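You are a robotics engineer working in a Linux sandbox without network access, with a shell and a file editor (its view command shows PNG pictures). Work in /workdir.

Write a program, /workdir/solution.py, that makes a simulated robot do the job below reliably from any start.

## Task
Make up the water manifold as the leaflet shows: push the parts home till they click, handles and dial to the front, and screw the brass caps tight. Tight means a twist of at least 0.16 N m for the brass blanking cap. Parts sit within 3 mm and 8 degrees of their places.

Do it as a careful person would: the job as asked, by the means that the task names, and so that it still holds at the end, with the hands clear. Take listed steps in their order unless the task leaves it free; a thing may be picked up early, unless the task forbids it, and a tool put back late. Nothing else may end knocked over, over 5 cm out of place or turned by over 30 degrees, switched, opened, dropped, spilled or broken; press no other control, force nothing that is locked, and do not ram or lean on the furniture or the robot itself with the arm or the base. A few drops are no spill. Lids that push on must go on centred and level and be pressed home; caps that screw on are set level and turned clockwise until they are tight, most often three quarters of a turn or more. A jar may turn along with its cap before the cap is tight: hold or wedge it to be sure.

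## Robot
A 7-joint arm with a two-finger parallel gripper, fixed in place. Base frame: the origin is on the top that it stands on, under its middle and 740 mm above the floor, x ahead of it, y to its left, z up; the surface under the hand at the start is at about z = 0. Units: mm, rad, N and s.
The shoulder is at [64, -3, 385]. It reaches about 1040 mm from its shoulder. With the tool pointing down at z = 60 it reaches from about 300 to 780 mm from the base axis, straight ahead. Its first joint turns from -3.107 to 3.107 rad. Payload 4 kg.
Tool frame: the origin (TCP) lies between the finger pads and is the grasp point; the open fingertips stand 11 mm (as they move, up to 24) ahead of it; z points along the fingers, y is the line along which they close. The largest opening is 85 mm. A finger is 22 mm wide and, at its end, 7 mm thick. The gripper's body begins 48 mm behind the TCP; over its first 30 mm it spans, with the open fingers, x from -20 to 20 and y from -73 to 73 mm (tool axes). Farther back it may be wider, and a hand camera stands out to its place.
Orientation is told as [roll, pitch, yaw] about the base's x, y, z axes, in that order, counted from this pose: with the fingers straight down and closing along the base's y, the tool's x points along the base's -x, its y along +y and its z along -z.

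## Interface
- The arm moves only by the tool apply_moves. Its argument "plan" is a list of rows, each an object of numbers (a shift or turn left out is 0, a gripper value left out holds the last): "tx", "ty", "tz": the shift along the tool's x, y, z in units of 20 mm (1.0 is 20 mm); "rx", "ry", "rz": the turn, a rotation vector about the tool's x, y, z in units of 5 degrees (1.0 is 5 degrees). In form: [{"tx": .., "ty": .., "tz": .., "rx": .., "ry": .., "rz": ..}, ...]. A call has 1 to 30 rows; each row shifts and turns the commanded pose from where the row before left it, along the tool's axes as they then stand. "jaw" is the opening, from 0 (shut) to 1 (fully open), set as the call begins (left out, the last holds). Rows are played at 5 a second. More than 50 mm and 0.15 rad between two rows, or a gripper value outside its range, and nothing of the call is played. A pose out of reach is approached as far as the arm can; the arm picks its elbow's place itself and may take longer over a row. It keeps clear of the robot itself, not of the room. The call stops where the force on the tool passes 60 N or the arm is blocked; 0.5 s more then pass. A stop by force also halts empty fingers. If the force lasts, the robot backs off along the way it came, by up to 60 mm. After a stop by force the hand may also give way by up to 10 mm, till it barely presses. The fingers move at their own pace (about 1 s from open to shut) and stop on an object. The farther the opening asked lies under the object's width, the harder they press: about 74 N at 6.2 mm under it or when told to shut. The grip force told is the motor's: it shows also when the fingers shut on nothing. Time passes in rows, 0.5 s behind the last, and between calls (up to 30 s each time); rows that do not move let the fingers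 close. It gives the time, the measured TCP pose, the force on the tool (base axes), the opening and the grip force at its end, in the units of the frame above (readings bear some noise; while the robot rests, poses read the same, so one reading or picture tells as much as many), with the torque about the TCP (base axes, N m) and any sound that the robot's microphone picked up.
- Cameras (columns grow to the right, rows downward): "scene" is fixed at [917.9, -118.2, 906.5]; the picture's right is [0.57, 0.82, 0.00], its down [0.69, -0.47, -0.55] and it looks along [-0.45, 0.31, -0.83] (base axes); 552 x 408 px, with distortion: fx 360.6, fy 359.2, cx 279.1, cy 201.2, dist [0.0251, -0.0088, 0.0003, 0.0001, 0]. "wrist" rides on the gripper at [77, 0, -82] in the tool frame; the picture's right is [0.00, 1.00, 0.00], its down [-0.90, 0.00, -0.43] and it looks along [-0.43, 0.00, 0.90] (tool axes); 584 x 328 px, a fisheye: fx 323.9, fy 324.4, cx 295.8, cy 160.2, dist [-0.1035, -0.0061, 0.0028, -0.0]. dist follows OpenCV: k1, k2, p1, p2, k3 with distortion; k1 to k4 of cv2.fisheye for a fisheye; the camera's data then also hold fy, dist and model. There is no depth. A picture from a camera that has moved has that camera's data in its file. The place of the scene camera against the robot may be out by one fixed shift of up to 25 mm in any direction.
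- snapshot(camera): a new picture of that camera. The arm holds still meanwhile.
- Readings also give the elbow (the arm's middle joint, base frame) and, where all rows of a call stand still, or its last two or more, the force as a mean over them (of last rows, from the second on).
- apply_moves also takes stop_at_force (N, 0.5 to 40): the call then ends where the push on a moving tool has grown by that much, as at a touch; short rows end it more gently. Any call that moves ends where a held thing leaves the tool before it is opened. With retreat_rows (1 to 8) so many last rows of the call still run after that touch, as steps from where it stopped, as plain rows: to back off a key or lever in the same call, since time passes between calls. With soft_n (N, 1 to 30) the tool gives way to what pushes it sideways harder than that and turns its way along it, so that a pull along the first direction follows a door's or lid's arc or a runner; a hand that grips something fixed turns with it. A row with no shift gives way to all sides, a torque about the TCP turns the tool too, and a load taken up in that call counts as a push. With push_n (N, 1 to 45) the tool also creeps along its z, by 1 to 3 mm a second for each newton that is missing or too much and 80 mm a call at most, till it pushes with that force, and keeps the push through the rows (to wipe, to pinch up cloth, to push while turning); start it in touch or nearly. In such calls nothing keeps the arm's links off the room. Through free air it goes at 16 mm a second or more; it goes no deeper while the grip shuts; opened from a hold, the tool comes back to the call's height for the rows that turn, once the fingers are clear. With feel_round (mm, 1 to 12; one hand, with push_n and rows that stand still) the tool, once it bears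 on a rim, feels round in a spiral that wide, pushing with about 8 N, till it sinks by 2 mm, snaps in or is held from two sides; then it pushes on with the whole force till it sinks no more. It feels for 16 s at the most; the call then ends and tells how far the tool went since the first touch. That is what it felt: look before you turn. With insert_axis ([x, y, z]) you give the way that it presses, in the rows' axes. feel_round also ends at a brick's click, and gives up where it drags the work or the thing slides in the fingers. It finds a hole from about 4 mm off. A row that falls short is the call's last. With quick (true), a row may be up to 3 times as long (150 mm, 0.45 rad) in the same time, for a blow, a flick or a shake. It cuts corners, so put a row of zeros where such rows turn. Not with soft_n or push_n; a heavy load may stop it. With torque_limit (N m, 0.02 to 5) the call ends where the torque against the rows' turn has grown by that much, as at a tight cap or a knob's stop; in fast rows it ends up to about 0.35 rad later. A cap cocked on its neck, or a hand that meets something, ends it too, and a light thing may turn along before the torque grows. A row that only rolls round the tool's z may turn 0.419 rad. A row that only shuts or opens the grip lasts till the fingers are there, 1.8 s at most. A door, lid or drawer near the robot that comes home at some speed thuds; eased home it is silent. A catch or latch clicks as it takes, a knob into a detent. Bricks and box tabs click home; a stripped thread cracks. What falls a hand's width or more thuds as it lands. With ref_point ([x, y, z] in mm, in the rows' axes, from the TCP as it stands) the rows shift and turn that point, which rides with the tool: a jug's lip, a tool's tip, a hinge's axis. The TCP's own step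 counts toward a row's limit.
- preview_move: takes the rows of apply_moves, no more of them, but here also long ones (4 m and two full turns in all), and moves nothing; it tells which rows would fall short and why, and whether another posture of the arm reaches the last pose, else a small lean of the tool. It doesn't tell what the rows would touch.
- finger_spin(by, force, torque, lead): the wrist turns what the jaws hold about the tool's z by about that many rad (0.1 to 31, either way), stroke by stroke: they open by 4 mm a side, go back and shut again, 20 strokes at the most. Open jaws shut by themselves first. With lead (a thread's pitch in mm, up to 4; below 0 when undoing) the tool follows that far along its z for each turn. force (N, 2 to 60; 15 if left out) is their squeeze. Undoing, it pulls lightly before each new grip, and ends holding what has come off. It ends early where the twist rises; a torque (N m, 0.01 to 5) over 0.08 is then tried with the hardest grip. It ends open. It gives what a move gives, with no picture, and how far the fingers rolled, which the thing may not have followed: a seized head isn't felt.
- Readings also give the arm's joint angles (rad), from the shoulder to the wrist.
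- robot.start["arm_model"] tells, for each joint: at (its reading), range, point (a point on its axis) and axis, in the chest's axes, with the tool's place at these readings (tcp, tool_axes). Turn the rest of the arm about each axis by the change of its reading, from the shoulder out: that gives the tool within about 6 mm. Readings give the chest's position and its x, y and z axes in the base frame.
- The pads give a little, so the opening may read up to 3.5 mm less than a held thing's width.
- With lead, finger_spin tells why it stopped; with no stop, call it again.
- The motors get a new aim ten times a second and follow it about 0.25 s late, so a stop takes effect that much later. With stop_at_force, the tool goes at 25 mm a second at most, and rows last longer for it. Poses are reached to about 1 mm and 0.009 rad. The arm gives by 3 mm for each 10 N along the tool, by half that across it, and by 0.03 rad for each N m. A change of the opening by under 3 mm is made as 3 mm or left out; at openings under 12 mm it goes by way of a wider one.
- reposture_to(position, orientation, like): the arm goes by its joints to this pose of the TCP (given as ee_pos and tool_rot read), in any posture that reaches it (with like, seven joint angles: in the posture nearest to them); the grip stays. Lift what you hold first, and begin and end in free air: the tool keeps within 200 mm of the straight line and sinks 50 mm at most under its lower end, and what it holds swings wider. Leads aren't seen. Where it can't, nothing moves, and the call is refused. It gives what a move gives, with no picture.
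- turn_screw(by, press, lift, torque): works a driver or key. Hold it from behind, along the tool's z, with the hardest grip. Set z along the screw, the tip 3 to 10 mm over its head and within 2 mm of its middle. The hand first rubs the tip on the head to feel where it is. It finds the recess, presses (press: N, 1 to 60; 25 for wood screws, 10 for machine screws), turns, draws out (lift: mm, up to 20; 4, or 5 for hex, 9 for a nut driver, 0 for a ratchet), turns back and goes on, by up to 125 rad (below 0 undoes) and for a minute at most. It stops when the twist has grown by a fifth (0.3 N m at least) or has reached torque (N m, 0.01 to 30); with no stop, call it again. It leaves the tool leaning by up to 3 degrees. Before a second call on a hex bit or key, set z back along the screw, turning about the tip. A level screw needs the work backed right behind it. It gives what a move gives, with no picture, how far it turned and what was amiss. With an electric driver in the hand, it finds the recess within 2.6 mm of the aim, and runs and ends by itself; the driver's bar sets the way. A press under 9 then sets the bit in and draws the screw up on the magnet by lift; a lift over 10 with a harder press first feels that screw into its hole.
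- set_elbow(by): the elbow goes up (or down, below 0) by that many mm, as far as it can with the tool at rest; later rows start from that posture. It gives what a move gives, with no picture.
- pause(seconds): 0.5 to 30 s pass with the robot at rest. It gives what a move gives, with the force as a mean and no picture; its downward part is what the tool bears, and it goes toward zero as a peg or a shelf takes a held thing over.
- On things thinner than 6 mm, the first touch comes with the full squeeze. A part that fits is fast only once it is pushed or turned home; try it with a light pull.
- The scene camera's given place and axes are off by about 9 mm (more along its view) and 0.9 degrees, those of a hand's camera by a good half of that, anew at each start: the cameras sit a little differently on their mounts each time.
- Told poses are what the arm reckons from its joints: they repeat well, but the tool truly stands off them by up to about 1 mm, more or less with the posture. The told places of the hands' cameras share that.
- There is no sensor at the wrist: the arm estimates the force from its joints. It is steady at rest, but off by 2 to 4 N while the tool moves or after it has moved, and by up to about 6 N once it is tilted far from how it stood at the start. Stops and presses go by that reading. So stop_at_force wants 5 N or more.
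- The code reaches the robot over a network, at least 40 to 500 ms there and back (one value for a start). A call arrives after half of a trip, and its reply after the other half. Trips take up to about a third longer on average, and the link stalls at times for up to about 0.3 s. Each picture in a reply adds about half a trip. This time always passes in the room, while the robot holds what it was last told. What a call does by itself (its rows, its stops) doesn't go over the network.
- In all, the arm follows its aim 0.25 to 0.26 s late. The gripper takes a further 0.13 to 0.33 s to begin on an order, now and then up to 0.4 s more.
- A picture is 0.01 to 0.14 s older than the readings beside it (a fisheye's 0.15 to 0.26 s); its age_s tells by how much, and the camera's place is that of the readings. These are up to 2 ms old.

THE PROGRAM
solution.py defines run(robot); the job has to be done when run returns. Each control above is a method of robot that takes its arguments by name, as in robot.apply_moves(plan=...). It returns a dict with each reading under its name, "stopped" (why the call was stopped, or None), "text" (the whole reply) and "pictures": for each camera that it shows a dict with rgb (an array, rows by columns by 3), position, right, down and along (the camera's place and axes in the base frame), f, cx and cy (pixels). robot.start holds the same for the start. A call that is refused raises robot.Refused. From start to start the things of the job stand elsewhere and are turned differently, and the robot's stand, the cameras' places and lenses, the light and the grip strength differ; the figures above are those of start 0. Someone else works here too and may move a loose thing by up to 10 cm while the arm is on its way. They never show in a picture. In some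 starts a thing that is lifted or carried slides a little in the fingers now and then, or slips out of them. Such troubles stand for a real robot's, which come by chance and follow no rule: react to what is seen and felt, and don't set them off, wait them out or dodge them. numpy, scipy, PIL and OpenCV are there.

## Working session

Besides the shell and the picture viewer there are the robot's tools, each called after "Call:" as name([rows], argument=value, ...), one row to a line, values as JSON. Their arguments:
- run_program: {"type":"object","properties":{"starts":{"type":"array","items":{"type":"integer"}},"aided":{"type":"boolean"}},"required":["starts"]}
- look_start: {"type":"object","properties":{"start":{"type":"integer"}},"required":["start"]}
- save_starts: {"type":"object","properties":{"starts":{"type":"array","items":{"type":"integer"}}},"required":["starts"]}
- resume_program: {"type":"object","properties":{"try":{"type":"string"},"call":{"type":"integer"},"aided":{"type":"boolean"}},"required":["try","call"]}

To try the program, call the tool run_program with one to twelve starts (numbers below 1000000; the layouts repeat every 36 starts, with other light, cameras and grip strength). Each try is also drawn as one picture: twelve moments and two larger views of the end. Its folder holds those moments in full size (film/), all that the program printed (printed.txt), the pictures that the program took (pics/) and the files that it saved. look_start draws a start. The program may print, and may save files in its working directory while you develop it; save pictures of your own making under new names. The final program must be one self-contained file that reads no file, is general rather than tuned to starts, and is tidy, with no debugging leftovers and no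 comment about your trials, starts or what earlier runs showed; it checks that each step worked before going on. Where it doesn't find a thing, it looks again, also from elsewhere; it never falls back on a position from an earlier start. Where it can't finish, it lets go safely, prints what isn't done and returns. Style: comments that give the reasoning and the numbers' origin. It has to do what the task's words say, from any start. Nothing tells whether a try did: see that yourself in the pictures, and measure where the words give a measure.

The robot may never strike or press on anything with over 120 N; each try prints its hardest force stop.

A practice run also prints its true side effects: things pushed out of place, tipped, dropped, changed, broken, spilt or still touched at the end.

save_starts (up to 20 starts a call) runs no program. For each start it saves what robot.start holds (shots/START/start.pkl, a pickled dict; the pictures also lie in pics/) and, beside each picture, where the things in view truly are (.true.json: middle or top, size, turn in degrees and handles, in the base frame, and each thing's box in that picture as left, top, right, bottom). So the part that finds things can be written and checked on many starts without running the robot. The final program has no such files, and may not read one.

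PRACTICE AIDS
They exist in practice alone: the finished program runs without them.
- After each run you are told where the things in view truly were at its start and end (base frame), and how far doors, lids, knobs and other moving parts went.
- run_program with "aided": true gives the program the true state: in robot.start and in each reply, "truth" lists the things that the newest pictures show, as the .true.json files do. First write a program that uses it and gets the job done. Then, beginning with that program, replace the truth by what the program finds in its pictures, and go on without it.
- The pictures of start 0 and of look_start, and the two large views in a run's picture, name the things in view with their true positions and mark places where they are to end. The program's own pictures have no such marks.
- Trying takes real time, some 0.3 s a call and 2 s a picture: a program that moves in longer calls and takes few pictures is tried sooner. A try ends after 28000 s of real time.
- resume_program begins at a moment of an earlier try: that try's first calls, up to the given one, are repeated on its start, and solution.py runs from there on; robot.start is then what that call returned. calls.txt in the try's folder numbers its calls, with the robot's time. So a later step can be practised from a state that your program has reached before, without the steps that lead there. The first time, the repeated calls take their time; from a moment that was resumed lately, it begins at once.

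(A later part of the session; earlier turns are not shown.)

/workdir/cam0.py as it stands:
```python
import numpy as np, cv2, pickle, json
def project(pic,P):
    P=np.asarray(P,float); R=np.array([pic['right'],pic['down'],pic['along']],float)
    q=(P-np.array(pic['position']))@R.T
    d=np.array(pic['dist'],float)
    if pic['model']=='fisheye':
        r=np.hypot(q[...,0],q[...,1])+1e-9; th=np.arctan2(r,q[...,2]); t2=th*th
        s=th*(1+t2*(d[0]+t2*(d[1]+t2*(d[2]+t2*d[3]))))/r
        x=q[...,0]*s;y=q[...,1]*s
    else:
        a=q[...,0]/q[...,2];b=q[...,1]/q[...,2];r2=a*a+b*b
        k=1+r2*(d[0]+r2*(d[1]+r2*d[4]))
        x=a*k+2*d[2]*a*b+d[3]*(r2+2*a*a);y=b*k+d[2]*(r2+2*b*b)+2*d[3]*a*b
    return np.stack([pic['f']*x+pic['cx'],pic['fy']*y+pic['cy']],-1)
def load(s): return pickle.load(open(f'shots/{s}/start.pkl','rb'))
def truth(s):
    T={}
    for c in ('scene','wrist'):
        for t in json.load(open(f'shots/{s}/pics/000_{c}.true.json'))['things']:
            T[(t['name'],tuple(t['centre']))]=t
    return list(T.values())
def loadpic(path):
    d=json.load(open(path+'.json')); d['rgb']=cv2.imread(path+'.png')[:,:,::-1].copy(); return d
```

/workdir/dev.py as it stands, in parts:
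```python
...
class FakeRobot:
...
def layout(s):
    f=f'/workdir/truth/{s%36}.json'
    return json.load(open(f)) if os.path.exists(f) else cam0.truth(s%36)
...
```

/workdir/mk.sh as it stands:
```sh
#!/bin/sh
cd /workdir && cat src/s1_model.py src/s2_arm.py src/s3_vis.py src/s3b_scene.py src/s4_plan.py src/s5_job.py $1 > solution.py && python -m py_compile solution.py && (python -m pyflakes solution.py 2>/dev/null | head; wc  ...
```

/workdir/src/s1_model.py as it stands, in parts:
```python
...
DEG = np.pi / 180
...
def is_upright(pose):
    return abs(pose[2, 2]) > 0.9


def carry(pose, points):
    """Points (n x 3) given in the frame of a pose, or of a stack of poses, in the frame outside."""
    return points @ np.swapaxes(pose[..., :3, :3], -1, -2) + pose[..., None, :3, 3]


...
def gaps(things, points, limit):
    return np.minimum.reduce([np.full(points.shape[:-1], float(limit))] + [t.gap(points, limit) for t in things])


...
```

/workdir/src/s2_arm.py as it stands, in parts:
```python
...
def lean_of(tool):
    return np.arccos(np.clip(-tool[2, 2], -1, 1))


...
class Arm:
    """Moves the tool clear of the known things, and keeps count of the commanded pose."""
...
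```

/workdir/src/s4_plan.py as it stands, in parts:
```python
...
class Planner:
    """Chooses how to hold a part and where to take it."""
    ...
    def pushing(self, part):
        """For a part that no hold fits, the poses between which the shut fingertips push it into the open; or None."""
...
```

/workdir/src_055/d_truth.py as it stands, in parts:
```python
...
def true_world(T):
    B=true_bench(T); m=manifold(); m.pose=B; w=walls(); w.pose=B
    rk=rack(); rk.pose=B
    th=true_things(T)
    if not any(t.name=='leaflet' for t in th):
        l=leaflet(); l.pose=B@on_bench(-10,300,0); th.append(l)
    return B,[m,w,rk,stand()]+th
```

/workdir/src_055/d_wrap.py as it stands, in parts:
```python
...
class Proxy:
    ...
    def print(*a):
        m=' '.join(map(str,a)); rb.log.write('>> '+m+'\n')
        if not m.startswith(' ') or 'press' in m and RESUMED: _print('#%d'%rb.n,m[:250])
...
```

```bash
cd /workdir; cat dev.py; cat t9.py; cat mkres.py
```

```text
# offline helpers
import sys,time,pickle,json,glob,os
def load_src(parts=('s1_model','s2_arm','s3_vis','s3b_scene','s4_plan','s5_job')):
    g={}
    for p in parts:
        f=f'/workdir/src/{p}.py'
        if os.path.exists(f): exec(compile(open(f).read(),f,'exec'),g)
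    return g
globals().update({k:v for k,v in load_src().items() if not k.startswith('__')})
exec(open('/workdir/src/d_truth.py').read())
import cam0
np.set_printoptions(precision=2,suppress=True,linewidth=170)
class FakeRobot:
    class Refused(Exception): pass
    def __init__(s,start): s.start=start
def layout(s):
    f=f'/workdir/truth/{s%36}.json'
    return json.load(open(f)) if os.path.exists(f) else cam0.truth(s%36)
def data(run):
    d=pickle.load(open((glob.glob(f'/workdir/runs/{run}*/data.pkl') or sorted(glob.glob(f'/workdir/runs/*_start{run}/data.pkl')))[-1],'rb'))
    for s in d['shots']: s['pic']['rgb']=cv2.imdecode(s['pic']['png'],1)[:,:,::-1].copy()
    return d
def sheet(ims,cols,path,scale=1):
    ims=[cv2.resize(i,None,fx=scale,fy=scale,interpolation=cv2.INTER_AREA if scale<1 else cv2.INTER_CUBIC) for i in ims]
    while len(ims)%cols: ims.append(ims[0]*0)
    cv2.imwrite(path,np.vstack([np.hstack(ims[i:i+cols]) for i in range(0,len(ims),cols)])[:,:,::-1])
RUNS={int(k):v for k,v in json.load(open('/workdir/truth/runs.json')).items()}
def setup(l,calibrated=False):
    """layout l: data, true bench, true things, arm, camera, views"""
    d=data(RUNS[l]); st=dict(d['start']); st['pictures']=cam0.load(l)['pictures']
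    B,W=true_world(layout(l)); arm=Arm(FakeRobot(st),lambda:W); cam=Camera(arm)
    arm.reading=dict(st); arm.reading['pictures']={'wrist':d['shots'][0]['pic']}; cam=Camera(arm)
    cam.in_tool=frame((76.9,0,-81.2),(-0.432,0,0.902),Y)
    if calibrated: cam.mount=mount_of(MOUNTS[l])
    views=[]
    for s in d['shots']:
        v=View(s['pic'],cam,s['width']); v.label=s['label']; views.append(v)
    cam.learn_wood(views[:2])
    return d,B,W,arm,cam,views
def draw(im,v,things,col=(255,0,255),k=1,step=3):
    for t in things:
        for s in t.solids:
            p,_=s.outline(carry(np.linalg.inv(t.pose),v.eye[None])[0],step)
            p=carry(t.pose,p); p=p[in_sight(p,v.eye,things)]
            for u in v.project(p): cv2.circle(im,tuple(np.round(((u+.5)*k-.5)*16).astype(int)),12 if k>2 else 0,col,-1,cv2.LINE_8,4)
    return im
MOUNTS={int(k):np.array(v) for k,v in json.load(open('/workdir/truth/mounts.json')).items()}
def mount_of(m): return shift(m[:3])@turn(m[3:6])
if os.path.exists('/workdir/truth/mounts2.json'): REF=MOUNTS; MOUNTS={int(k):np.array(v) for k,v in json.load(open('/workdir/truth/mounts2.json')).items()}
cv2.setNumThreads(1)
def replay(run):
    """views of a real run, with the run's own calibration; and things as the program knew them at each shot"""
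    d=data(run); st=dict(d['start']); st['pictures']={'wrist':d['shots'][0]['pic']}
    arm=Arm(FakeRobot(st),lambda:[]); cam=Camera(arm); cam.in_tool=d['in_tool']; cam.mount=d['mount']; cam.wood=d['wood']
    views=[]
    for s in d['shots']:
        v=View(s['pic'],cam,s['width']); v.label=s['label']; views.append(v)
    def world(i):
        ts=[stand(),manifold(),rack(),leaflet()]+kit()
        for t,(n,p,s) in zip(ts,d['poses'][i]): t.pose=p; t.seated=s
        for t in ts[4:]:
            if ts[1].pose is not None: t.seat=ts[1].pose@shift([t.place[0],0,t.place[1]])@turn(-Z*np.pi/2)
        return ts
    return d,cam,views,world
def overlay(v,things,c=None,r=60,k=4):
    im=cv2.resize(v.rgb,None,fx=k,fy=k,interpolation=cv2.INTER_CUBIC); raw=im.copy()
    draw(im,v,[t for t in things if t.pose is not None and t.name not in("stand",)],k=k,step=1.2)
    if c is None: return raw,im
    u=np.round(v.project(np.array([c]))[0]*k).astype(int); R=r*k
    f=lambda a: cv2.copyMakeBorder(a,R,R,R,R,0)[np.clip(u[1],0,a.shape[0]):,np.clip(u[0],0,a.shape[1]):][:2*R,:2*R]
    return f(raw),f(im)
def topview(W,c,r=150,k=1.6,tools=()):
    n=int(2*r*k); ax=np.linspace(-r,r,n); im=np.full((n,n,3),(190,160,120),np.uint8); top=np.zeros((n,n))
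    COL=dict(white=(240,240,240),dark=(30,30,30),brass=(200,170,40),polished=(230,200,40),copper=(190,90,40),blue=(0,60,220),red=(220,0,0),green=(0,150,40),plain=(150,120,80),dial=(255,255,255))
    eye=np.r_[c[:2],1e5]; P=np.stack(np.meshgrid(c[0]+ax,c[1]-ax),-1).reshape(-1,2); rays=unit(np.c_[P,np.zeros(len(P))]-eye)
    for t in W:
        if t.pose is None: continue
        e=(eye-t.pose[:3,3])@t.pose[:3,:3]; rr=rays@t.pose[:3,:3]
        for s in t.solids:
            z=(1e5-s.entry(e,rr)).reshape(n,n); m=z>top; top[m]=z[m]; im[m]=COL.get(s.colour,(90,90,110))
    for T,w in tools:
        for p in carry(T,hand_points(w)):
            if p[2]<60: cv2.circle(im,(int((p[0]-c[0]+r)*k),int((c[1]-p[1]+r)*k)),1,(255,0,255),-1)
    d=unit(SHOULDER[:2]-c[:2]); cv2.arrowedLine(im,(40,40),(int(40+30*d[0]),int(40-30*d[1])),(0,0,0),2)
    return im
from dev import *
V=len(sys.argv)>1
for s in ([int(a) for a in sys.argv[1:]] or range(36)):
    st=cam0.load(s); B,W=true_world(layout(s))
    arm=Arm(FakeRobot(st),lambda:W); pl=Planner(arm)
    def seat(i,z): return B@shift([PORTS[i],0,z])@turn(-Z*np.pi/2)
    steps=[('long pipe',0,49),('short pipe',1,49),('long pipe',2,49),('short pipe',3,49),('blue valve',0,119),('red valve',1,89),('green valve',2,119),('coupler',3,89),('cap',1,152),('cap',0,182),('cap',2,182),('gauge',3,119)]
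    out=[];t0=time.time()
    cur=from_polar(to_polar(B@DOWN)[0],400,200,0,0,0); start=(cur,arm.plan(arm.pose,arm.angles,cur,85)[2])
    for n,i,z in steps:
        c=[t for t in W if t.name==n and not getattr(t,'fitted',0)]
        if not c: out.append(n+':absent'); continue
        p=c[0]; t1=time.time()
        for kind,margin in (('fit',7),('rest',7),('fit',2.5),('rest',2.5),('fit',1),('rest',1)):
            r=pl.fitting(p,p.pose,seat(i,z),start,margin) if kind=='fit' else pl.resting(p,seat(i,z),B,start,margin)
            if r: break
        if not r: out.append('%s:FAIL(%d,r%.0f)'%(n.upper(),len(pl.free_holds(p,holds(p,p.pose,True),2.5)),np.hypot(*(p.middle-SHOULDER)[:2])))
        elif (kind,margin)!=('fit',7): out.append('%s:%s%.0f(%.0fs)'%(n[:5],kind,margin,time.time()-t1))
        p.pose=seat(i,z); p.fitted=True
    print(s,'%.0fs'%(time.time()-t0),' '.join(out),flush=True)
import sys,pickle,glob,subprocess,numpy as np,zlib,base64,re
run,call,exp=sys.argv[1],int(sys.argv[2]),sys.argv[3]
d=pickle.load(open(glob.glob(f'/workdir/runs/{run}*/data.pkl')[0],'rb'))
ns=[s['n'] for s in d['shots']]
i=min([k for k,n in enumerate(ns) if n>call] or [len(ns)-1]) if 'next' in sys.argv else max(k for k,n in enumerate(ns) if n<=call)
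pic={k:v for k,v in d['shots'][0]['pic'].items() if k!='png'}
st=dict(start={k:d['start'][k] for k in('arm_model','chest position','chest axes')},pic=pic,poses=d['poses'][i],mount=d['mount'],in_tool=d['in_tool'],wood=d['wood'])
blob=base64.b85encode(zlib.compress(pickle.dumps(st,2))).decode()
wrap=open('/workdir/src/d_wrap.py').read()
wrap=wrap.replace("rb=Proxy(robot); job=Job(rb)","rb=Proxy(robot); rb.n=%d; job=restore(rb)"%call).replace("job.run();","exp(job,rb);")
wrap=wrap.replace('RESUMED=False','RESUMED=True')
open('/tmp/res.py','w').write(wrap+f'''
import zlib,base64
def restore(rb):
    st=pickle.loads(zlib.decompress(base64.b85decode({blob!r})))
    now=rb.r.pause(seconds=0.5); rb.last=now
    rb.start=dict(now); rb.start.update(st['start']); rb.start['pictures']=dict(wrist=dict(st['pic'],rgb=np.zeros((328,584,3),np.uint8)))
    job=Job(rb); c=job.camera; c.mount,c.in_tool,c.wood=st['mount'],st['in_tool'],st['wood']
    for t,(n,p,s) in zip(job.scene.fixtures+job.parts,st['poses']): t.pose=p; t.seated=s
    job.scene.walls.pose=job.scene.manifold.pose; job.arm.opening=job.arm.width
    for part in job.parts: part.seat = job.scene.manifold.pose @ shift([part.place[0], 0, part.place[1]]) @ turn(-Z * np.pi / 2)
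    return job
def st(arm,tag=''):
    r=arm.reading; print(tag,np.round(r['ee_pos'],1).tolist(),r['ft_force'],np.round(r['torque'],2).tolist(),r['gripper_width'],r.get('heard') or '',(r['stopped'] or '')[:40])
'''+open(exp).read())
print(subprocess.run(['/workdir/mk.sh','/tmp/res.py'],capture_output=True,text=True))
```

```bash
cd /workdir; export OMP_NUM_THREADS=1 OPENBLAS_NUM_THREADS=1
cat > t50.py <<'E'
from dev import *
# pushing on true layouts: every loose part
for s in [int(a) for a in sys.argv[1:]]:
    st=cam0.load(s); B,W=true_world(layout(s))
    arm=Arm(FakeRobot(st),lambda:W); pl=Planner(arm)
    out=[]
    for p in W:
        if isinstance(p,Part) and not (p.kind=='pipe' and is_upright(p.pose)):
            t0=time.time(); r=pl.pushing(p)
            gap=gaps([t for t in W if t is not p],carry(p.pose,p.skin),30).min()
            out.append('%s gap%.1f %s %.1fs'%(p.name,gap,None if r is None else (round(lean_of(r[0])/DEG),(r[1]-r[0])[:2,3].round()),time.time()-t0))
    print(s,' | '.join(out),flush=True)
E
python t50.py 15 20 6 11 30 27
```

```text
15 blue valve gap2.9 (0, array([-42., -26.])) 1.3s | red valve gap30.0 (20, array([-49.,   8.])) 0.1s | green valve gap30.0 (20, array([-25.,  43.])) 0.8s | cap gap30.0 (20, array([-47., -17.])) 0.1s | cap gap30.0 (35, array([-25., -43.])) 0.1s | cap gap30.0 (20, array([-47., -17.])) 0.1s | coupler gap30.0 (20, array([50., -7.])) 0.1s | gauge gap30.0 (50, array([47., 17.])) 0.2s
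20 blue valve gap30.0 (20, array([ 11., -49.])) 0.1s | red valve gap7.2 (35, array([-26., -42.])) 0.1s | green valve gap30.0 (20, array([48., 14.])) 0.1s | cap gap13.0 (35, array([-25., -43.])) 0.3s | cap gap30.0 (35, array([ -9., -49.])) 0.1s | cap gap30.0 (20, array([ -9., -49.])) 0.1s | coupler gap30.0 (0, array([45., 22.])) 0.1s | gauge gap3.3 None 4.1s
6 blue valve gap30.0 (20, array([-38.,  32.])) 0.1s | red valve gap24.9 (0, array([-49.,   9.])) 0.1s | green valve gap30.0 (20, array([-23.,  44.])) 0.1s | cap gap23.1 (0, array([-25.,  43.])) 0.1s | cap gap30.0 (20, array([-47., -17.])) 0.1s | cap gap30.0 (35, array([-47.,  17.])) 0.1s | coupler gap14.4 (20, array([ 46., -20.])) 0.1s | gauge gap-5.3 (35, array([-5., 50.])) 8.1s
11 blue valve gap30.0 (0, array([ 44., -24.])) 0.1s | red valve gap30.0 (20, array([-49.,  -8.])) 0.1s | green valve gap30.0 (35, array([-37., -34.])) 0.6s | cap gap6.3 (0, array([ -9., -49.])) 0.1s | cap gap30.0 (20, array([-47., -17.])) 0.1s | cap gap30.0 (35, array([-25., -43.])) 0.1s | coupler gap20.7 (20, array([29., 41.])) 1.2s | gauge gap-4.2 (20, array([50., -6.])) 2.3s
30 blue valve gap30.0 (0, array([-35.,  35.])) 0.1s | red valve gap30.0 (35, array([-26.,  43.])) 0.1s | green valve gap27.1 (20, array([50., -6.])) 0.1s | cap gap30.0 (0, array([-47.,  17.])) 0.1s | cap gap30.0 (0, array([-38.,  32.])) 0.1s | cap gap30.0 (20, array([-47.,  17.])) 0.1s | coupler gap26.2 (20, array([49., 10.])) 0.1s | gauge gap-5.3 (20, array([-48.,  15.])) 6.3s
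27 blue valve gap30.0 (50, array([ 13., -48.])) 0.4s | red valve gap9.2 (20, array([31., 39.])) 1.1s | green valve gap30.0 (20, array([ 48., -13.])) 0.1s | cap gap28.8 (20, array([-25., -43.])) 0.1s | cap gap30.0 (20, array([ 38., -32.])) 0.1s | cap gap30.0 (20, array([ 25., -43.])) 0.1s | coupler gap30.0 (0, array([-33., -37.])) 0.1s | gauge gap4.8 (0, array([-9., 49.])) 1.4s
```

```bash
cd /workdir; export OMP_NUM_THREADS=1 OPENBLAS_NUM_THREADS=1; ls runs | tail -40; cat truth/runs.json; for l in 6 11 30; do python - <<E
import json
for t in json.load(open('/workdir/truth/$l.json')):
    if 'gauge' in t['name']: print($l,t)
E
done
```

```text
038_start36
039_start36
040_start36
041_start36
042_start50
043_start36
044_start36
045_start36
045_start38
045_start39
045_start40
045_start42
045_start45
045_start46
045_start47
045_start49
045_start50
045_start53
045_start54
046_start54
047_start54
048_start54
049_start54
050_start54
051_start54
052_start54
053_start54
054_start54
055_start107
055_start109
055_start113
055_start116
055_start74
055_start82
055_start86
055_start87
055_start89
055_start92
055_start93
055_start99
{"0": "029_start36", "2": "029_start38", "3": "029_start39", "4": "029_start40", "6": "029_start42", "7": "029_start43", "9": "029_start45", "10": "029_start46", "11": "029_start47", "12": "029_start48", "13": "029_start49", "14": "029_start50", "15": "030_start51", "16": "030_start52", "17": "030_start53", "18": "030_start54", "19": "030_start55", "20": "030_start56", "21": "030_start57", "22": "030_start58", "23": "030_start59", "24": "030_start60", "25": "030_start61", "26": "030_start62", "27": "031_start63", "28": "031_start64", "29": "031_start65", "30": "031_start66", "31": "031_start67", "32": "031_start68", "33": "031_start69", "34": "031_start70",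 "35": "031_start71", "1": "031_start73", "5": "031_start77", "8": "031_start80"}6 {'name': 'test gauge', 'centre': [477.0, -72.0, 17.0], 'size': [50.0, 24.0, 96.0], 'yaw': 86.0, 'tilt': 96, 'foot_top_z': [0.0, 34.0], 'box': [326, 3, 375, 88]}
11 {'name': 'test gauge', 'centre': [336.0, 114.0, 16.0], 'size': [50.0, 24.0, 96.0], 'yaw': 3.0, 'tilt': 95, 'foot_top_z': [0.0, 32.0], 'box': [411, -60, 488, -6]}
30 {'name': 'test gauge', 'centre': [225.0, -34.0, 17.0], 'size': [50.0, 24.0, 96.0], 'yaw': -27.0, 'tilt': 96, 'foot_top_z': [0.0, 34.0], 'box': [184, -123, 265, -78]}
```

```bash
cd /workdir; ./mk.sh src/d_wrap.py; cp -r src src_056
```

```text
2078 solution.py
```

Call:
run_program(starts=[135,149,143,128,122,123,114,119,138,112,145,118])

```text
start 135: the program ran to its end; ended at 1856 s after 791 calls; force stops 0; side effects: none; picture: runs/056_start135/film.png
truly, at the start (base frame, mm): long copper pipe middle [298.0, 520.0, 54.0], turned -90.0 degrees; short copper pipe middle [298.0, 376.0, 39.0], turned -90.0 degrees; long copper pipe middle [298.0, 472.0, 54.0], turned -90.0 degrees; short copper pipe middle [298.0, 424.0, 39.0], turned -90.0 degrees; blue service valve middle [141.0, -179.0, 14.0], turned 55.0 degrees; red service valve middle [300.0, 164.0, 14.0], turned 22.0 degrees; green service valve middle [344.0, -81.0, 14.0], turned -125.0 degrees; brass blanking cap middle [276.0, -33.0, 9.0], turned 9.0 degrees; brass blanking cap middle [251.0, -166.0, 9.0], turned -87.0 degrees; brass blanking cap middle [235.0, -276.0, 9.0], turned 130.0 degrees; straight coupler middle [435.0, 440.0, 13.0], turned 158.0 degrees; test gauge middle [238.0, 368.0, 48.0], turned -11.0 degrees; manifold leaflet middle [540.0, 172.0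, 133.0], turned -96.0 degrees
truly, at the end (base frame, mm): long copper pipe middle [213.0, 279.0, 97.0], turned -88.0 degrees; short copper pipe middle [213.0, 81.0, 82.0], turned -86.0 degrees; long copper pipe middle [213.0, 147.0, 97.0], turned -124.0 degrees; short copper pipe middle [213.0, 213.0, 82.0], turned -112.0 degrees; blue service valve middle [206.0, 279.0, 153.0], turned -91.0 degrees; red service valve middle [206.0, 213.0, 123.0], turned -89.0 degrees; green service valve middle [206.0, 147.0, 153.0], turned -92.0 degrees; brass blanking cap middle [213.0, 213.0, 154.0], turned -107.0 degrees; brass blanking cap middle [213.0, 279.0, 184.0], turned -156.0 degrees; brass blanking cap middle [213.0, 147.0, 184.0], turned 27.0 degrees; straight coupler middle [213.0, 81.0, 117.0], turned -3.0 degrees; test gauge middle [213.0, 81.0, 167.0], turned -90.0 degrees; manifold leaflet middle [540.0, 172.0, 133.0], turned -96.0 degrees
#520 trouble: the cap is no longer where it was
#791 DONE t=1855 cpu=147 pics=73

start 149: the program ran to its end; ended at 1757 s after 752 calls; force stops 0; side effects: none; picture: runs/056_start149/film.png
truly, at the start (base frame, mm): long copper pipe middle [298.0, 20.0, 54.0], turned -90.0 degrees; short copper pipe middle [298.0, -124.0, 39.0], turned -90.0 degrees; long copper pipe middle [298.0, -28.0, 54.0], turned -90.0 degrees; short copper pipe middle [298.0, -76.0, 39.0], turned -90.0 degrees; blue service valve middle [76.0, -340.0, 14.0], turned -13.0 degrees; red service valve middle [84.0, -565.0, 14.0], turned -72.0 degrees; green service valve middle [102.0, -464.0, 14.0], turned -168.0 degrees; brass blanking cap middle [247.0, -565.0, 9.0], turned -121.0 degrees; brass blanking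 cap middle [320.0, -628.0, 9.0], turned -62.0 degrees; brass blanking cap middle [355.0, -736.0, 9.0], turned -104.0 degrees; straight coupler middle [342.0, -91.0, 13.0], turned -15.0 degrees; test gauge middle [471.0, -41.0, 12.0], turned -40.0 degrees; manifold leaflet middle [501.0, -344.0, 133.0], turned -87.0 degrees
truly, at the end (base frame, mm): 
#12 rows instead of a swing [-0.74, -0.15, 0.06, 2.1, 0.08, 0.74, -0.16] [-0.91, -0.18, 0.03, 2.19, 0.09, 0.68, -0.18]
#14 rows instead of a swing [-0.63, -0.19, 0.27, 2.19, 0.18, 0.69, -0.27] [-1.08, -0.2, 0.0, 2.28, 0.1, 0.63, -0.2]
#701 trouble: the held thing left the tool; the commanded pose is now the measured one
#721 trouble: the jaws closed to 24 mm, which is not the gauge
#736 trouble: the jaws closed to 24 mm, which is not the gauge
#751 trouble: the jaws closed to 24 mm, which is not the gauge
#752 not done: gauge

start 143: the program ran to its end; ended at 2142 s after 917 calls; force stops 0; side effects: none; picture: runs/056_start143/film.png
truly, at the start (base frame, mm): long copper pipe middle [720.0, 298.0, 54.0], turned -135.0 degrees; short copper pipe middle [618.0, 197.0, 39.0], turned -135.0 degrees; long copper pipe middle [686.0, 264.0, 54.0], turned -135.0 degrees; short copper pipe middle [652.0, 231.0, 39.0], turned -135.0 degrees; blue service valve middle [409.0, -55.0, 14.0], turned 84.0 degrees; red service valve middle [156.0, -67.0, 14.0], turned 105.0 degrees; green service valve middle [521.0, 88.0, 14.0], turned 101.0 degrees; brass blanking cap middle [320.0, -102.0, 9.0], turned -157.0 degrees; brass blanking cap middle [338.0, -234.0, 9.0], turned -128.0 degrees; brass blanking cap middle [198.0, -299.0, 9.0], turned 124.0 degrees; straight coupler middle [320.0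, 187.0, 13.0], turned 32.0 degrees; test gauge middle [671.0, 180.0, 12.0], turned 133.0 degrees; manifold leaflet middle [654.0, -79.0, 133.0], turned -128.0 degrees
truly, at the end (base frame, mm): long copper pipe middle [489.0, 188.0, 97.0], turned -148.0 degrees; short copper pipe middle [443.0, 141.0, 82.0], turned -130.0 degrees; long copper pipe middle [396.0, 95.0, 97.0], turned -134.0 degrees; short copper pipe middle [349.0, 48.0, 82.0], turned -153.0 degrees; blue service valve middle [484.0, 193.0, 153.0], turned -134.0 degrees; red service valve middle [438.0, 146.0, 123.0], turned -135.0 degrees; green service valve middle [391.0, 100.0, 153.0], turned -135.0 degrees; brass blanking cap middle [443.0, 141.0, 154.0], turned 62.0 degrees; brass blanking cap middle [489.0, 188.0, 184.0], turned 111.0 degrees; brass blanking cap middle [351.0, -424.0, 9.0], turned -70.0 degrees; straight coupler middle [349.0, 48.0, 117.0], turned -105.0 degrees; test gauge middle [671.0, 180.0, 12.0], turned 133.0 degrees
#0 trouble: the arm has no free way
#251 trouble: the held thing left the tool; the commanded pose is now the measured one
#271 trouble: the held thing left the tool; the commanded pose is now the measured one
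#677 trouble: the held thing left the tool; the commanded pose is now the measured one
#686 rows instead of a swing [-0.7, -0.05, 0.05, 2.15, 0.06, 0.77, -0.12] [-0.71, -0.17, 0.03, 2.19, 0.08, 0.77, -0.15]
#688 rows instead of a swing [-0.29, -0.2, 0.37, 2.21, 0.21, 0.78, -0.3] [-0.73, -0.29, 0.0, 2.23, 0.09, 0.76, -0.19]
#697 push cap [ 218. -205.   31.] [ 250. -244.   31.]
#717 push cap [ 252. -239.   31.] [ 284. -277.   31.]
#740 push cap [ 283. -275.   31.] [ 315. -313.   31.]
#762 push cap [ 314. -312.   31.] [ 347. -350.   31.]
#780 push cap [ 346. -340.   28.] [ 378. -378.   28.]
#798 push cap [ 424. -384.   28.] [ 381. -409.   28.]
#804 trouble: the cap is still not within the hand's reach
#818 push cap [ 326. -436.   28.] [ 369. -411.   28.]
#857 trouble: the cap does not go onto its seat
#872 push cap [ 420. -384.   28.] [ 377. -409.   28.]
#909 trouble: the cap does not go onto its seat
#917 not done: cap, gauge

start 128: the program ran to its end; ended at 2088 s after 868 calls; force stops 0; side effects: none; picture: runs/056_start128/film.png
truly, at the start (base frame, mm): long copper pipe middle [720.0, -198.0, 54.0], turned -180.0 degrees; short copper pipe middle [576.0, -198.0, 39.0], turned -180.0 degrees; long copper pipe middle [672.0, -198.0, 54.0], turned -180.0 degrees; short copper pipe middle [624.0, -198.0, 39.0], turned -180.0 degrees; blue service valve middle [218.0, -259.0, 14.0], turned 33.0 degrees; red service valve middle [167.0, -68.0, 14.0], turned 48.0 degrees; green service valve middle [323.0, 7.0, 14.0], turned -55.0 degrees; brass blanking cap middle [181.0, -164.0, 9.0], turned -146.0 degrees; brass blanking cap middle [39.0, -173.0, 9.0], turned 144.0 degrees; brass blanking cap middle [37.0, -292.0, 9.0], turned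 -107.0 degrees; straight coupler middle [502.0, 135.0, 13.0], turned 96.0 degrees; test gauge middle [602.0, -147.0, 12.0], turned 92.0 degrees; manifold leaflet middle [498.0, -380.0, 133.0], turned 173.0 degrees
truly, at the end (base frame, mm): long copper pipe middle [479.0, -113.0, 97.0], turned -178.0 degrees; short copper pipe middle [413.0, -113.0, 82.0], turned 179.0 degrees; long copper pipe middle [347.0, -113.0, 97.0], turned 171.0 degrees; short copper pipe middle [281.0, -113.0, 82.0], turned -131.0 degrees; blue service valve middle [479.0, -106.0, 153.0], turned -180.0 degrees; red service valve middle [413.0, -106.0, 123.0], turned -180.0 degrees; green service valve middle [347.0, -106.0, 153.0], turned -178.0 degrees; brass blanking cap middle [413.0, -113.0, 154.0], turned 83.0 degrees; brass blanking cap middle [479.0, -113.0, 184.0], turned 56.0 degrees; brass blanking cap middle [347.0, -113.0, 184.0], turned 148.0 degrees; straight coupler middle [281.0, -113.0, 117.0], turned -93.0 degrees; test gauge middle [418.0, -50.0, 23.0], turned 89.0 degrees; manifold leaflet middle [498.0, -380.0, 133.0], turned 173.0 degrees
#13 rows instead of a swing [-0.33, -0.18, 0.04, 2.12, -0.17, 0.76, 0.36] [-0.41, -0.21, 0.02, 2.21, -0.2, 0.72, 0.43]
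#15 rows instead of a swing [-0.15, -0.22, 0.23, 2.22, -0.1, 0.7, 0.32] [-0.5, -0.24, 0.0, 2.3, -0.23, 0.67, 0.49]
#349 trouble: the held thing left the tool; the commanded pose is now the measured one
#561 trouble: the jaws closed to 0 mm, which is not the cap
#798 trouble: the held thing left the tool; the commanded pose is now the measured one
#817 trouble: the held thing left the tool; the commanded pose is now the measured one
#843 trouble: the gauge is no longer where it was
#867 trouble: the jaws closed to 24 mm, which is not the gauge
#868 not done: gauge

start 122: the program ran to its end; ended at 1889 s after 782 calls; force stops 0; side effects: none; picture: runs/056_start122/film.png
truly, at the start (base frame, mm): long copper pipe middle [197.0, 225.0, 54.0], turned -45.0 degrees; short copper pipe middle [298.0, 123.0, 39.0], turned -45.0 degrees; long copper pipe middle [230.0, 191.0, 54.0], turned -45.0 degrees; short copper pipe middle [264.0, 157.0, 39.0], turned -45.0 degrees; blue service valve middle [496.0, -337.0, 14.0], turned 75.0 degrees; red service valve middle [587.0, -387.0, 14.0], turned -93.0 degrees; green service valve middle [553.0, -90.0, 14.0], turned -98.0 degrees; brass blanking cap middle [608.0, -140.0, 9.0], turned -42.0 degrees; brass blanking cap middle [673.0, -224.0, 9.0], turned -43.0 degrees; brass blanking cap middle [817.0, -348.0, 9.0], turned 64.0 degrees; straight coupler middle [256.0, -137.0, 13.0], turned 102.0 degrees; test gauge middle [275.0, 310.0, 12.0], turned 16.0 degrees; manifold leaflet middle [593.0, 176.0, 133.0], turned -35.0 degrees
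truly, at the end (base frame, mm): long copper pipe middle [307.0, -6.0, 97.0], turned -98.0 degrees; short copper pipe middle [447.0, -146.0, 82.0], turned -105.0 degrees; long copper pipe middle [400.0, -99.0, 97.0], turned -112.0 degrees; short copper pipe middle [354.0, -52.0, 82.0], turned -61.0 degrees; blue service valve middle [302.0, -11.0, 153.0], turned -43.0 degrees; red service valve middle [349.0, -57.0, 123.0], turned -44.0 degrees; green service valve middle [396.0, -104.0, 153.0], turned -45.0 degrees; brass blanking cap middle [307.0, -6.0, 184.0], turned 151.0 degrees; brass blanking cap middle [354.0, -52.0, 154.0], turned 139.0 degrees; brass blanking cap middle [400.0, -99.0, 184.0], turned -74.0 degrees; straight coupler middle [447.0, -146.0, 117.0], turned -105.0 degrees; test gauge middle [447.0, -146.0, 167.0], turned -45.0 degrees; manifold leaflet middle [593.0, 176.0, 133.0], turned -35.0 degrees
#264 trouble: the held thing left the tool; the commanded pose is now the measured one
#367 trouble: stopped in row 6: the held thing left the tool; the commanded pose is now the measured one
#380 trouble: not to be seen: cap
#390 trouble: not to be seen: cap
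#782 DONE t=1889 cpu=1926 pics=77

start 123: the program ran to its end; ended at 3097 s after 1222 calls; force stops 0; side effects: none; picture: runs/056_start123/film.png
truly, at the start (base frame, mm): long copper pipe middle [130.0, 248.0, 54.0], turned 0.0 degrees; short copper pipe middle [274.0, 248.0, 39.0], turned 0.0 degrees; long copper pipe middle [178.0, 248.0, 54.0], turned 0.0 degrees; short copper pipe middle [226.0, 248.0, 39.0], turned 0.0 degrees; blue service valve middle [603.0, 86.0, 14.0], turned -118.0 degrees; red service valve middle [745.0, -37.0, 14.0], turned -119.0 degrees; green service valve middle [752.0, 404.0, 14.0], turned -150.0 degrees; brass blanking cap middle [706.0, 268.0, 9.0], turned -64.0 degrees; brass blanking cap middle [786.0, 299.0, 9.0], turned 39.0 degrees; brass blanking cap middle [768.0, 126.0, 9.0], turned -146.0 degrees; straight coupler middle [361.0, 9.0, 13.0], turned 162.0 degrees; test gauge middle [184.0, 70.0, 12.0], turned -50.0 degrees; manifold leaflet middle [456.0, 473.0, 133.0], turned -16.0 degrees
truly, at the end (base frame, mm): long copper pipe middle [503.0, 163.0, 97.0], turned -51.0 degrees; long copper pipe middle [371.0, 163.0, 97.0], turned -45.0 degrees; short copper pipe middle [437.0, 163.0, 82.0], turned -30.0 degrees; blue service valve middle [371.0, 156.0, 153.0], turned 0.0 degrees; red service valve middle [437.0, 156.0, 123.0], turned -2.0 degrees; green service valve middle [503.0, 156.0, 153.0], turned 0.0 degrees; brass blanking cap middle [437.0, 163.0, 154.0], turned 111.0 degrees; brass blanking cap middle [503.0, 163.0, 184.0], turned 50.0 degrees; straight coupler middle [569.0, 163.0, 117.0], turned 87.0 degrees; test gauge middle [569.0, 163.0, 167.0], turned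 1.0 degrees; manifold leaflet middle [455.0, 473.0, 133.0], turned -16.0 degrees
#165 trouble: stopped in row 1: the held thing left the tool; the commanded pose is now the measured one
#183 trouble: stopped in row 1: the held thing left the tool; the commanded pose is now the measured one
#305 trouble: not to be seen: blue valve
#505 trouble: the held thing left the tool; the commanded pose is now the measured one
#588 rows instead of a swing [-1.21, -0.12, -0.18, 2.24, -0.28, 1.18, 1.7] [-1.15, -0.28, 0.0, 2.23, -0.46, 1.28, 1.84]
#618 rows instead of a swing [-1.23, -0.13, -0.19, 2.24, -0.28, 1.19, 1.71] [-1.16, -0.28, 0.0, 2.22, -0.46, 1.29, 1.85]
#624 trouble: a close look does not bear out the coupler
#657 rows instead of a swing [-1.22, -0.13, -0.17, 2.24, -0.28, 1.19, 1.71] [-1.16, -0.28, 0.0, 2.23, -0.46, 1.28, 1.84]
#676 trouble: the coupler is no longer where it was
#687 rows instead of a swing [-0.82, -0.2, 0.02, 2.15, -0.38, 1.28, 1.72] [-0.86, -0.22, 0.02, 2.16, -0.35, 1.3, 1.69]
#691 rows instead of a swing [-0.72, -0.22, 0.13, 2.16, -0.33, 1.29, 1.65] [-0.79, -0.23, 0.09, 2.16, -0.3, 1.31, 1.63]
#693 rows instead of a swing [-0.66, -0.24, 0.19, 2.16, -0.28, 1.29, 1.58] [-0.86, -0.25, 0.06, 2.16, -0.28, 1.33, 1.61]
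#696 rows instead of a swing [-0.61, -0.26, 0.26, 2.17, -0.24, 1.31, 1.52] [-0.8, -0.27, 0.13, 2.17, -0.23, 1.34, 1.55]
#698 rows instead of a swing [-0.55, -0.29, 0.3, 2.17, -0.19, 1.32, 1.45] [-1.0, -0.27, 0.0, 2.17, -0.23, 1.37, 1.57]
#712 rows instead of a swing [-1.16, -0.12, -0.14, 2.24, -0.27, 1.19, 1.69] [-1.16, -0.28, 0.0, 2.23, -0.46, 1.28, 1.84]
#732 rows instead of a swing [-1.23, -0.13, -0.2, 2.24, -0.28, 1.19, 1.7] [-1.15, -0.28, 0.0, 2.23, -0.46, 1.28, 1.84]
#751 trouble: a close look does not bear out the coupler
#762 rows instead of a swing [-1.25, -0.12, -0.2, 2.24, -0.27, 1.19, 1.71] [-1.16, -0.28, 0.0, 2.22, -0.46, 1.29, 1.85]
#782 rows instead of a swing [-1.24, -0.13, -0.2, 2.24, -0.28, 1.18, 1.7] [-1.15, -0.28, 0.0, 2.23, -0.46, 1.28, 1.84]
#1222 DONE t=3096 cpu=376 pics=160

start 114: the program ran to its end; ended at 1838 s after 747 calls; force stops 0; side effects: none; picture: runs/056_start114/film.png
truly, at the start (base frame, mm): long copper pipe middle [267.0, 154.0, 54.0], turned -45.0 degrees; short copper pipe middle [369.0, 52.0, 39.0], turned -45.0 degrees; long copper pipe middle [301.0, 120.0, 54.0], turned -45.0 degrees; short copper pipe middle [335.0, 86.0, 39.0], turned -45.0 degrees; blue service valve middle [539.0, -472.0, 14.0], turned -30.0 degrees; red service valve middle [517.0, -342.0, 14.0], turned -140.0 degrees; green service valve middle [769.0, -185.0, 14.0], turned 168.0 degrees; brass blanking cap middle [610.0, -177.0, 9.0], turned 15.0 degrees; brass blanking cap middle [693.0, -213.0, 9.0], turned 36.0 degrees; brass blanking cap middle [819.0, -367.0, 9.0], turned -15.0 degrees; straight coupler middle [365.0, 151.0, 13.0], turned -73.0 degrees; test gauge middle [477.0, -72.0, 17.0], turned 86.0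 degrees; manifold leaflet middle [603.0, 125.0, 133.0], turned -46.0 degrees
truly, at the end (base frame, mm): long copper pipe middle [378.0, -76.0, 97.0], turned -98.0 degrees; long copper pipe middle [471.0, -170.0, 97.0], turned -100.0 degrees; short copper pipe middle [424.0, -123.0, 82.0], turned -71.0 degrees; blue service valve middle [373.0, -81.0, 153.0], turned -45.0 degrees; red service valve middle [420.0, -128.0, 123.0], turned -45.0 degrees; green service valve middle [466.0, -174.0, 153.0], turned -48.0 degrees; brass blanking cap middle [424.0, -123.0, 154.0], turned -146.0 degrees; brass blanking cap middle [471.0, -170.0, 184.0], turned 147.0 degrees; straight coupler middle [518.0, -216.0, 117.0], turned -119.0 degrees; test gauge middle [518.0, -216.0, 167.0], turned -45.0 degrees; manifold leaflet middle [603.0, 125.0, 133.0], turned -46.0 degrees
#747 DONE t=1838 cpu=124 pics=64

start 119: the program ran to its end; ended at 1918 s after 785 calls; force stops 0; side effects: none; picture: runs/056_start119/film.png
truly, at the start (base frame, mm): long copper pipe middle [80.0, 298.0, 54.0], turned 0.0 degrees; short copper pipe middle [224.0, 298.0, 39.0], turned 0.0 degrees; long copper pipe middle [128.0, 298.0, 54.0], turned 0.0 degrees; short copper pipe middle [176.0, 298.0, 39.0], turned 0.0 degrees; blue service valve middle [544.0, 47.0, 14.0], turned 101.0 degrees; red service valve middle [763.0, 114.0, 14.0], turned -41.0 degrees; green service valve middle [785.0, 337.0, 14.0], turned -27.0 degrees; brass blanking cap middle [611.0, 156.0, 9.0], turned -96.0 degrees; brass blanking cap middle [734.0, 208.0, 9.0], turned -8.0 degrees; brass blanking cap middle [814.0, 222.0, 9.0], turned -18.0 degrees; straight coupler middle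 [180.0, 365.0, 13.0], turned 65.0 degrees; test gauge middle [336.0, 114.0, 16.0], turned 3.0 degrees
truly, at the end (base frame, mm): long copper pipe middle [453.0, 213.0, 97.0], turned -38.0 degrees; short copper pipe middle [519.0, 213.0, 82.0], turned -43.0 degrees; long copper pipe middle [321.0, 213.0, 97.0], turned -43.0 degrees; short copper pipe middle [387.0, 213.0, 82.0], turned -26.0 degrees; blue service valve middle [321.0, 206.0, 153.0], turned 1.0 degrees; red service valve middle [387.0, 206.0, 123.0], turned 4.0 degrees; green service valve middle [453.0, 206.0, 153.0], turned -1.0 degrees; brass blanking cap middle [387.0, 213.0, 154.0], turned 103.0 degrees; brass blanking cap middle [321.0, 213.0, 184.0], turned -174.0 degrees; brass blanking cap middle [453.0, 213.0, 184.0], turned 177.0 degrees; straight coupler middle [519.0, 213.0, 117.0], turned -76.0 degrees; test gauge middle [519.0, 213.0, 167.0], turned -1.0 degrees; manifold leaflet middle [461.0, 504.0, 133.0], turned 19.0 degrees
#785 DONE t=1917 cpu=172 pics=67

start 138: the program ran to its end; ended at 1706 s after 691 calls; force stops 0; side effects: none; picture: runs/056_start138/film.png
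truly, at the start (base frame, mm): long copper pipe middle [197.0, 225.0, 54.0], turned -45.0 degrees; short copper pipe middle [298.0, 123.0, 39.0], turned -45.0 degrees; long copper pipe middle [231.0, 191.0, 54.0], turned -45.0 degrees; short copper pipe middle [264.0, 157.0, 39.0], turned -45.0 degrees; blue service valve middle [471.0, -419.0, 14.0], turned -115.0 degrees; red service valve middle [644.0, -445.0, 14.0], turned -169.0 degrees; green service valve middle [449.0, 20.0, 14.0], turned -177.0 degrees; brass blanking cap middle [634.0, -118.0, 9.0], turned -37.0 degrees; brass blanking cap middle [557.0, -367.0, 9.0], turned -37.0 degrees; brass blanking cap middle [754.0, -302.0, 9.0], turned -178.0 degrees; straight coupler middle [373.0, 92.0, 13.0], turned 102.0 degrees; test gauge middle [225.0, -34.0, 17.0], turned -27.0 degrees
truly, at the end (base frame, mm): long copper pipe middle [307.0, -6.0, 97.0], turned -103.0 degrees; long copper pipe middle [400.0, -99.0, 97.0], turned -108.0 degrees; short copper pipe middle [354.0, -52.0, 82.0], turned -63.0 degrees; blue service valve middle [302.0, -10.0, 153.0], turned -47.0 degrees; red service valve middle [349.0, -57.0, 123.0], turned -46.0 degrees; green service valve middle [396.0, -104.0, 153.0], turned -44.0 degrees; brass blanking cap middle [634.0, -118.0, 9.0], turned -37.0 degrees; brass blanking cap middle [410.0, -381.0, 9.0], turned 65.0 degrees; brass blanking cap middle [754.0, -302.0, 9.0], turned -178.0 degrees; straight coupler middle [447.0, -146.0, 117.0], turned -120.0 degrees
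#13 rows instead of a swing [-0.18, -0.25, 0.06, 2.23, -0.05, 0.71, 0.13] [-0.29, -0.29, 0.0, 2.33, -0.09, 0.65, 0.18]
#354 trouble: the held thing left the tool; the commanded pose is now the measured one
#366 push cap [ 574. -257.   28.] [ 525. -265.   28.]
#384 push cap [ 476. -296.   28.] [ 509. -258.   28.]
#402 push cap [ 547. -212.   28.] [ 515. -250.   28.]
#424 push cap [ 476. -297.   28.] [ 508. -259.   28.]
#442 push cap [ 549. -212.   28.] [ 517. -250.   28.]
#462 push cap [ 479. -295.   28.] [ 511. -256.   28.]
#467 trouble: the cap is still not within the hand's reach
#481 push cap [ 549. -211.   28.] [ 517. -249.   28.]
#499 push cap [ 478. -305.   31.] [ 510. -267.   31.]
#517 push cap [ 547. -220.   31.] [ 515. -259.   31.]
#538 push cap [ 473. -307.   30.] [ 505. -268.   30.]
#556 push cap [ 529. -207.   28.] [ 512. -254.   28.]
#575 push cap [ 524. -255.   28.] [ 492. -294.   28.]
#581 trouble: the cap is still not within the hand's reach
#595 push cap [ 497. -298.   31.] [ 465. -337.   31.]
#613 push cap [ 423. -377.   28.] [ 455. -338.   28.]
#631 push cap [ 499. -298.   30.] [ 467. -336.   30.]
#649 push cap [ 461. -323.   28.] [ 429. -361.   28.]
#667 push cap [ 433. -356.   28.] [ 400. -394.   28.]
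#685 push cap [ 362. -441.   28.] [ 394. -403.   28.]
#690 trouble: the cap is still not within the hand's reach
#691 not done: cap, cap, cap, gauge

start 112: the program ran to its end; ended at 1879 s after 742 calls; force stops 0; side effects: none; picture: runs/056_start112/film.png
truly, at the start (base frame, mm): long copper pipe middle [80.0, 298.0, 54.0], turned 0.0 degrees; short copper pipe middle [224.0, 298.0, 39.0], turned 0.0 degrees; long copper pipe middle [128.0, 298.0, 54.0], turned 0.0 degrees; short copper pipe middle [176.0, 298.0, 39.0], turned 0.0 degrees; blue service valve middle [524.0, 67.0, 14.0], turned 168.0 degrees; red service valve middle [801.0, 359.0, 14.0], turned -116.0 degrees; green service valve middle [795.0, 20.0, 14.0], turned -170.0 degrees; brass blanking cap middle [637.0, 198.0, 9.0], turned -156.0 degrees; brass blanking cap middle [641.0, 353.0, 9.0], turned 0.0 degrees; brass blanking cap middle [785.0, 165.0, 9.0], turned -20.0 degrees; straight coupler middle [394.0, 6.0, 13.0], turned 78.0 degrees; test gauge middle [-3.0, 332.0, 48.0], turned -50.0 degrees; manifold leaflet middle [382.0, 463.0, 133.0], turned 9.0 degrees
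truly, at the end (base frame, mm): long copper pipe middle [453.0, 213.0, 97.0], turned -35.0 degrees; long copper pipe middle [321.0, 213.0, 97.0], turned -40.0 degrees; short copper pipe middle [387.0, 213.0, 82.0], turned -43.0 degrees; blue service valve middle [321.0, 206.0, 153.0], turned -3.0 degrees; red service valve middle [387.0, 206.0, 123.0], turned 0.0 degrees; green service valve middle [453.0, 206.0, 153.0], turned -2.0 degrees; brass blanking cap middle [453.0, 213.0, 184.0], turned 47.0 degrees; brass blanking cap middle [321.0, 213.0, 184.0], turned -166.0 degrees; brass blanking cap middle [387.0, 213.0, 154.0], turned -167.0 degrees; straight coupler middle [519.0, 213.0, 117.0], turned -72.0 degrees; test gauge middle [519.0, 213.0, 167.0], turned 1.0 degrees; manifold leaflet middle [382.0, 463.0, 133.0], turned 9.0 degrees
#742 DONE t=1878 cpu=113 pics=62

start 145: the program ran to its end; ended at 2573 s after 970 calls; force stops 0; side effects: none; picture: runs/056_start145/film.png
truly, at the start (base frame, mm): long copper pipe middle [649.0, 228.0, 54.0], turned -135.0 degrees; short copper pipe middle [547.0, 126.0, 39.0], turned -135.0 degrees; long copper pipe middle [615.0, 194.0, 54.0], turned -135.0 degrees; short copper pipe middle [581.0, 160.0, 39.0], turned -135.0 degrees; blue service valve middle [215.0, 39.0, 14.0], turned 169.0 degrees; red service valve middle [227.0, -255.0, 14.0], turned 114.0 degrees; green service valve middle [307.0, 194.0, 14.0], turned -91.0 degrees; brass blanking cap middle [162.0, -110.0, 9.0], turned -170.0 degrees; brass blanking cap middle [87.0, -145.0, 9.0], turned 35.0 degrees; brass blanking cap middle [17.0, -266.0, 9.0], turned -155.0 degrees; straight coupler middle [497.0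, 23.0, 13.0], turned -19.0 degrees; test gauge middle [746.0, 147.0, 12.0], turned -7.0 degrees
truly, at the end (base frame, mm): long copper pipe middle [419.0, 117.0, 97.0], turned -133.0 degrees; short copper pipe middle [372.0, 71.0, 82.0], turned -138.0 degrees; long copper pipe middle [325.0, 24.0, 97.0], turned -142.0 degrees; short copper pipe middle [279.0, -23.0, 82.0], turned 132.0 degrees; blue service valve middle [414.0, 122.0, 153.0], turned -135.0 degrees; red service valve middle [367.0, 75.0, 123.0], turned -135.0 degrees; green service valve middle [321.0, 29.0, 153.0], turned -136.0 degrees; brass blanking cap middle [372.0, 71.0, 154.0], turned 69.0 degrees; brass blanking cap middle [419.0, 117.0, 184.0], turned 144.0 degrees; brass blanking cap middle [325.0, 24.0, 184.0], turned 28.0 degrees; straight coupler middle [279.0, -23.0, 117.0], turned -44.0 degrees; test gauge middle [279.0, -23.0, 167.0], turned -135.0 degrees; manifold leaflet middle [548.0, -128.0, 133.0], turned -135.0 degrees
#483 trouble: the held thing left the tool; the commanded pose is now the measured one
#495 push cap [ 244. -232.   31.] [ 276. -271.   31.]
#513 push cap [ 277. -267.   31.] [ 309. -305.   31.]
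#675 trouble: the held thing left the tool; the commanded pose is now the measured one
#725 trouble: the cap does not go onto its seat
#751 trouble: the held thing left the tool; the commanded pose is now the measured one
#884 trouble: the jaws closed to 15 mm, which is not the gauge
#901 trouble: stopped in row 6: the held thing left the tool; the commanded pose is now the measured one
#970 DONE t=2572 cpu=200 pics=100

start 118: the program ran to its end; ended at 1832 s after 775 calls; force stops 0; side effects: none; picture: runs/056_start118/film.png
truly, at the start (base frame, mm): long copper pipe middle [649.0, 228.0, 54.0], turned -135.0 degrees; short copper pipe middle [547.0, 126.0, 39.0], turned -135.0 degrees; long copper pipe middle [615.0, 194.0, 54.0], turned -135.0 degrees; short copper pipe middle [581.0, 160.0, 39.0], turned -135.0 degrees; blue service valve middle [219.0, -350.0, 14.0], turned -103.0 degrees; green service valve middle [410.0, -20.0, 14.0], turned -132.0 degrees; brass blanking cap middle [209.0, -133.0, 9.0], turned -180.0 degrees; brass blanking cap middle [299.0, -208.0, 9.0], turned -126.0 degrees; straight coupler middle [534.0, 36.0, 13.0], turned -95.0 degrees; test gauge middle [745.0, 84.0, 12.0], turned 108.0 degrees; manifold leaflet middle [529.0, -227.0, 133.0], turned -128.0 degrees
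truly, at the end (base frame, mm): long copper pipe middle [419.0, 117.0, 97.0], turned -146.0 degrees; short copper pipe middle [279.0, -23.0, 82.0], turned 137.0 degrees; long copper pipe middle [325.0, 24.0, 97.0], turned -141.0 degrees; short copper pipe middle [372.0, 71.0, 82.0], turned -128.0 degrees; blue service valve middle [414.0, 122.0, 153.0], turned -135.0 degrees; red service valve middle [367.0, 75.0, 123.0], turned -135.0 degrees; green service valve middle [321.0, 29.0, 153.0], turned -137.0 degrees; brass blanking cap middle [419.0, 117.0, 184.0], turned 61.0 degrees; brass blanking cap middle [372.0, 71.0, 154.0], turned 117.0 degrees; brass blanking cap middle [325.0, 24.0, 184.0], turned 64.0 degrees; straight coupler middle [279.0, -23.0, 117.0], turned -60.0 degrees; test gauge middle [279.0, -23.0, 167.0], turned -135.0 degrees; manifold leaflet middle [529.0, -227.0, 133.0], turned -128.0 degrees
#35 rows instead of a swing [-0.18, -0.23, -0.05, 2.17, 0.41, 1.36, -1.94] [-0.34, -0.27, 0.0, 2.22, 0.43, 1.37, -2.04]
#775 DONE t=1832 cpu=170 pics=66
```

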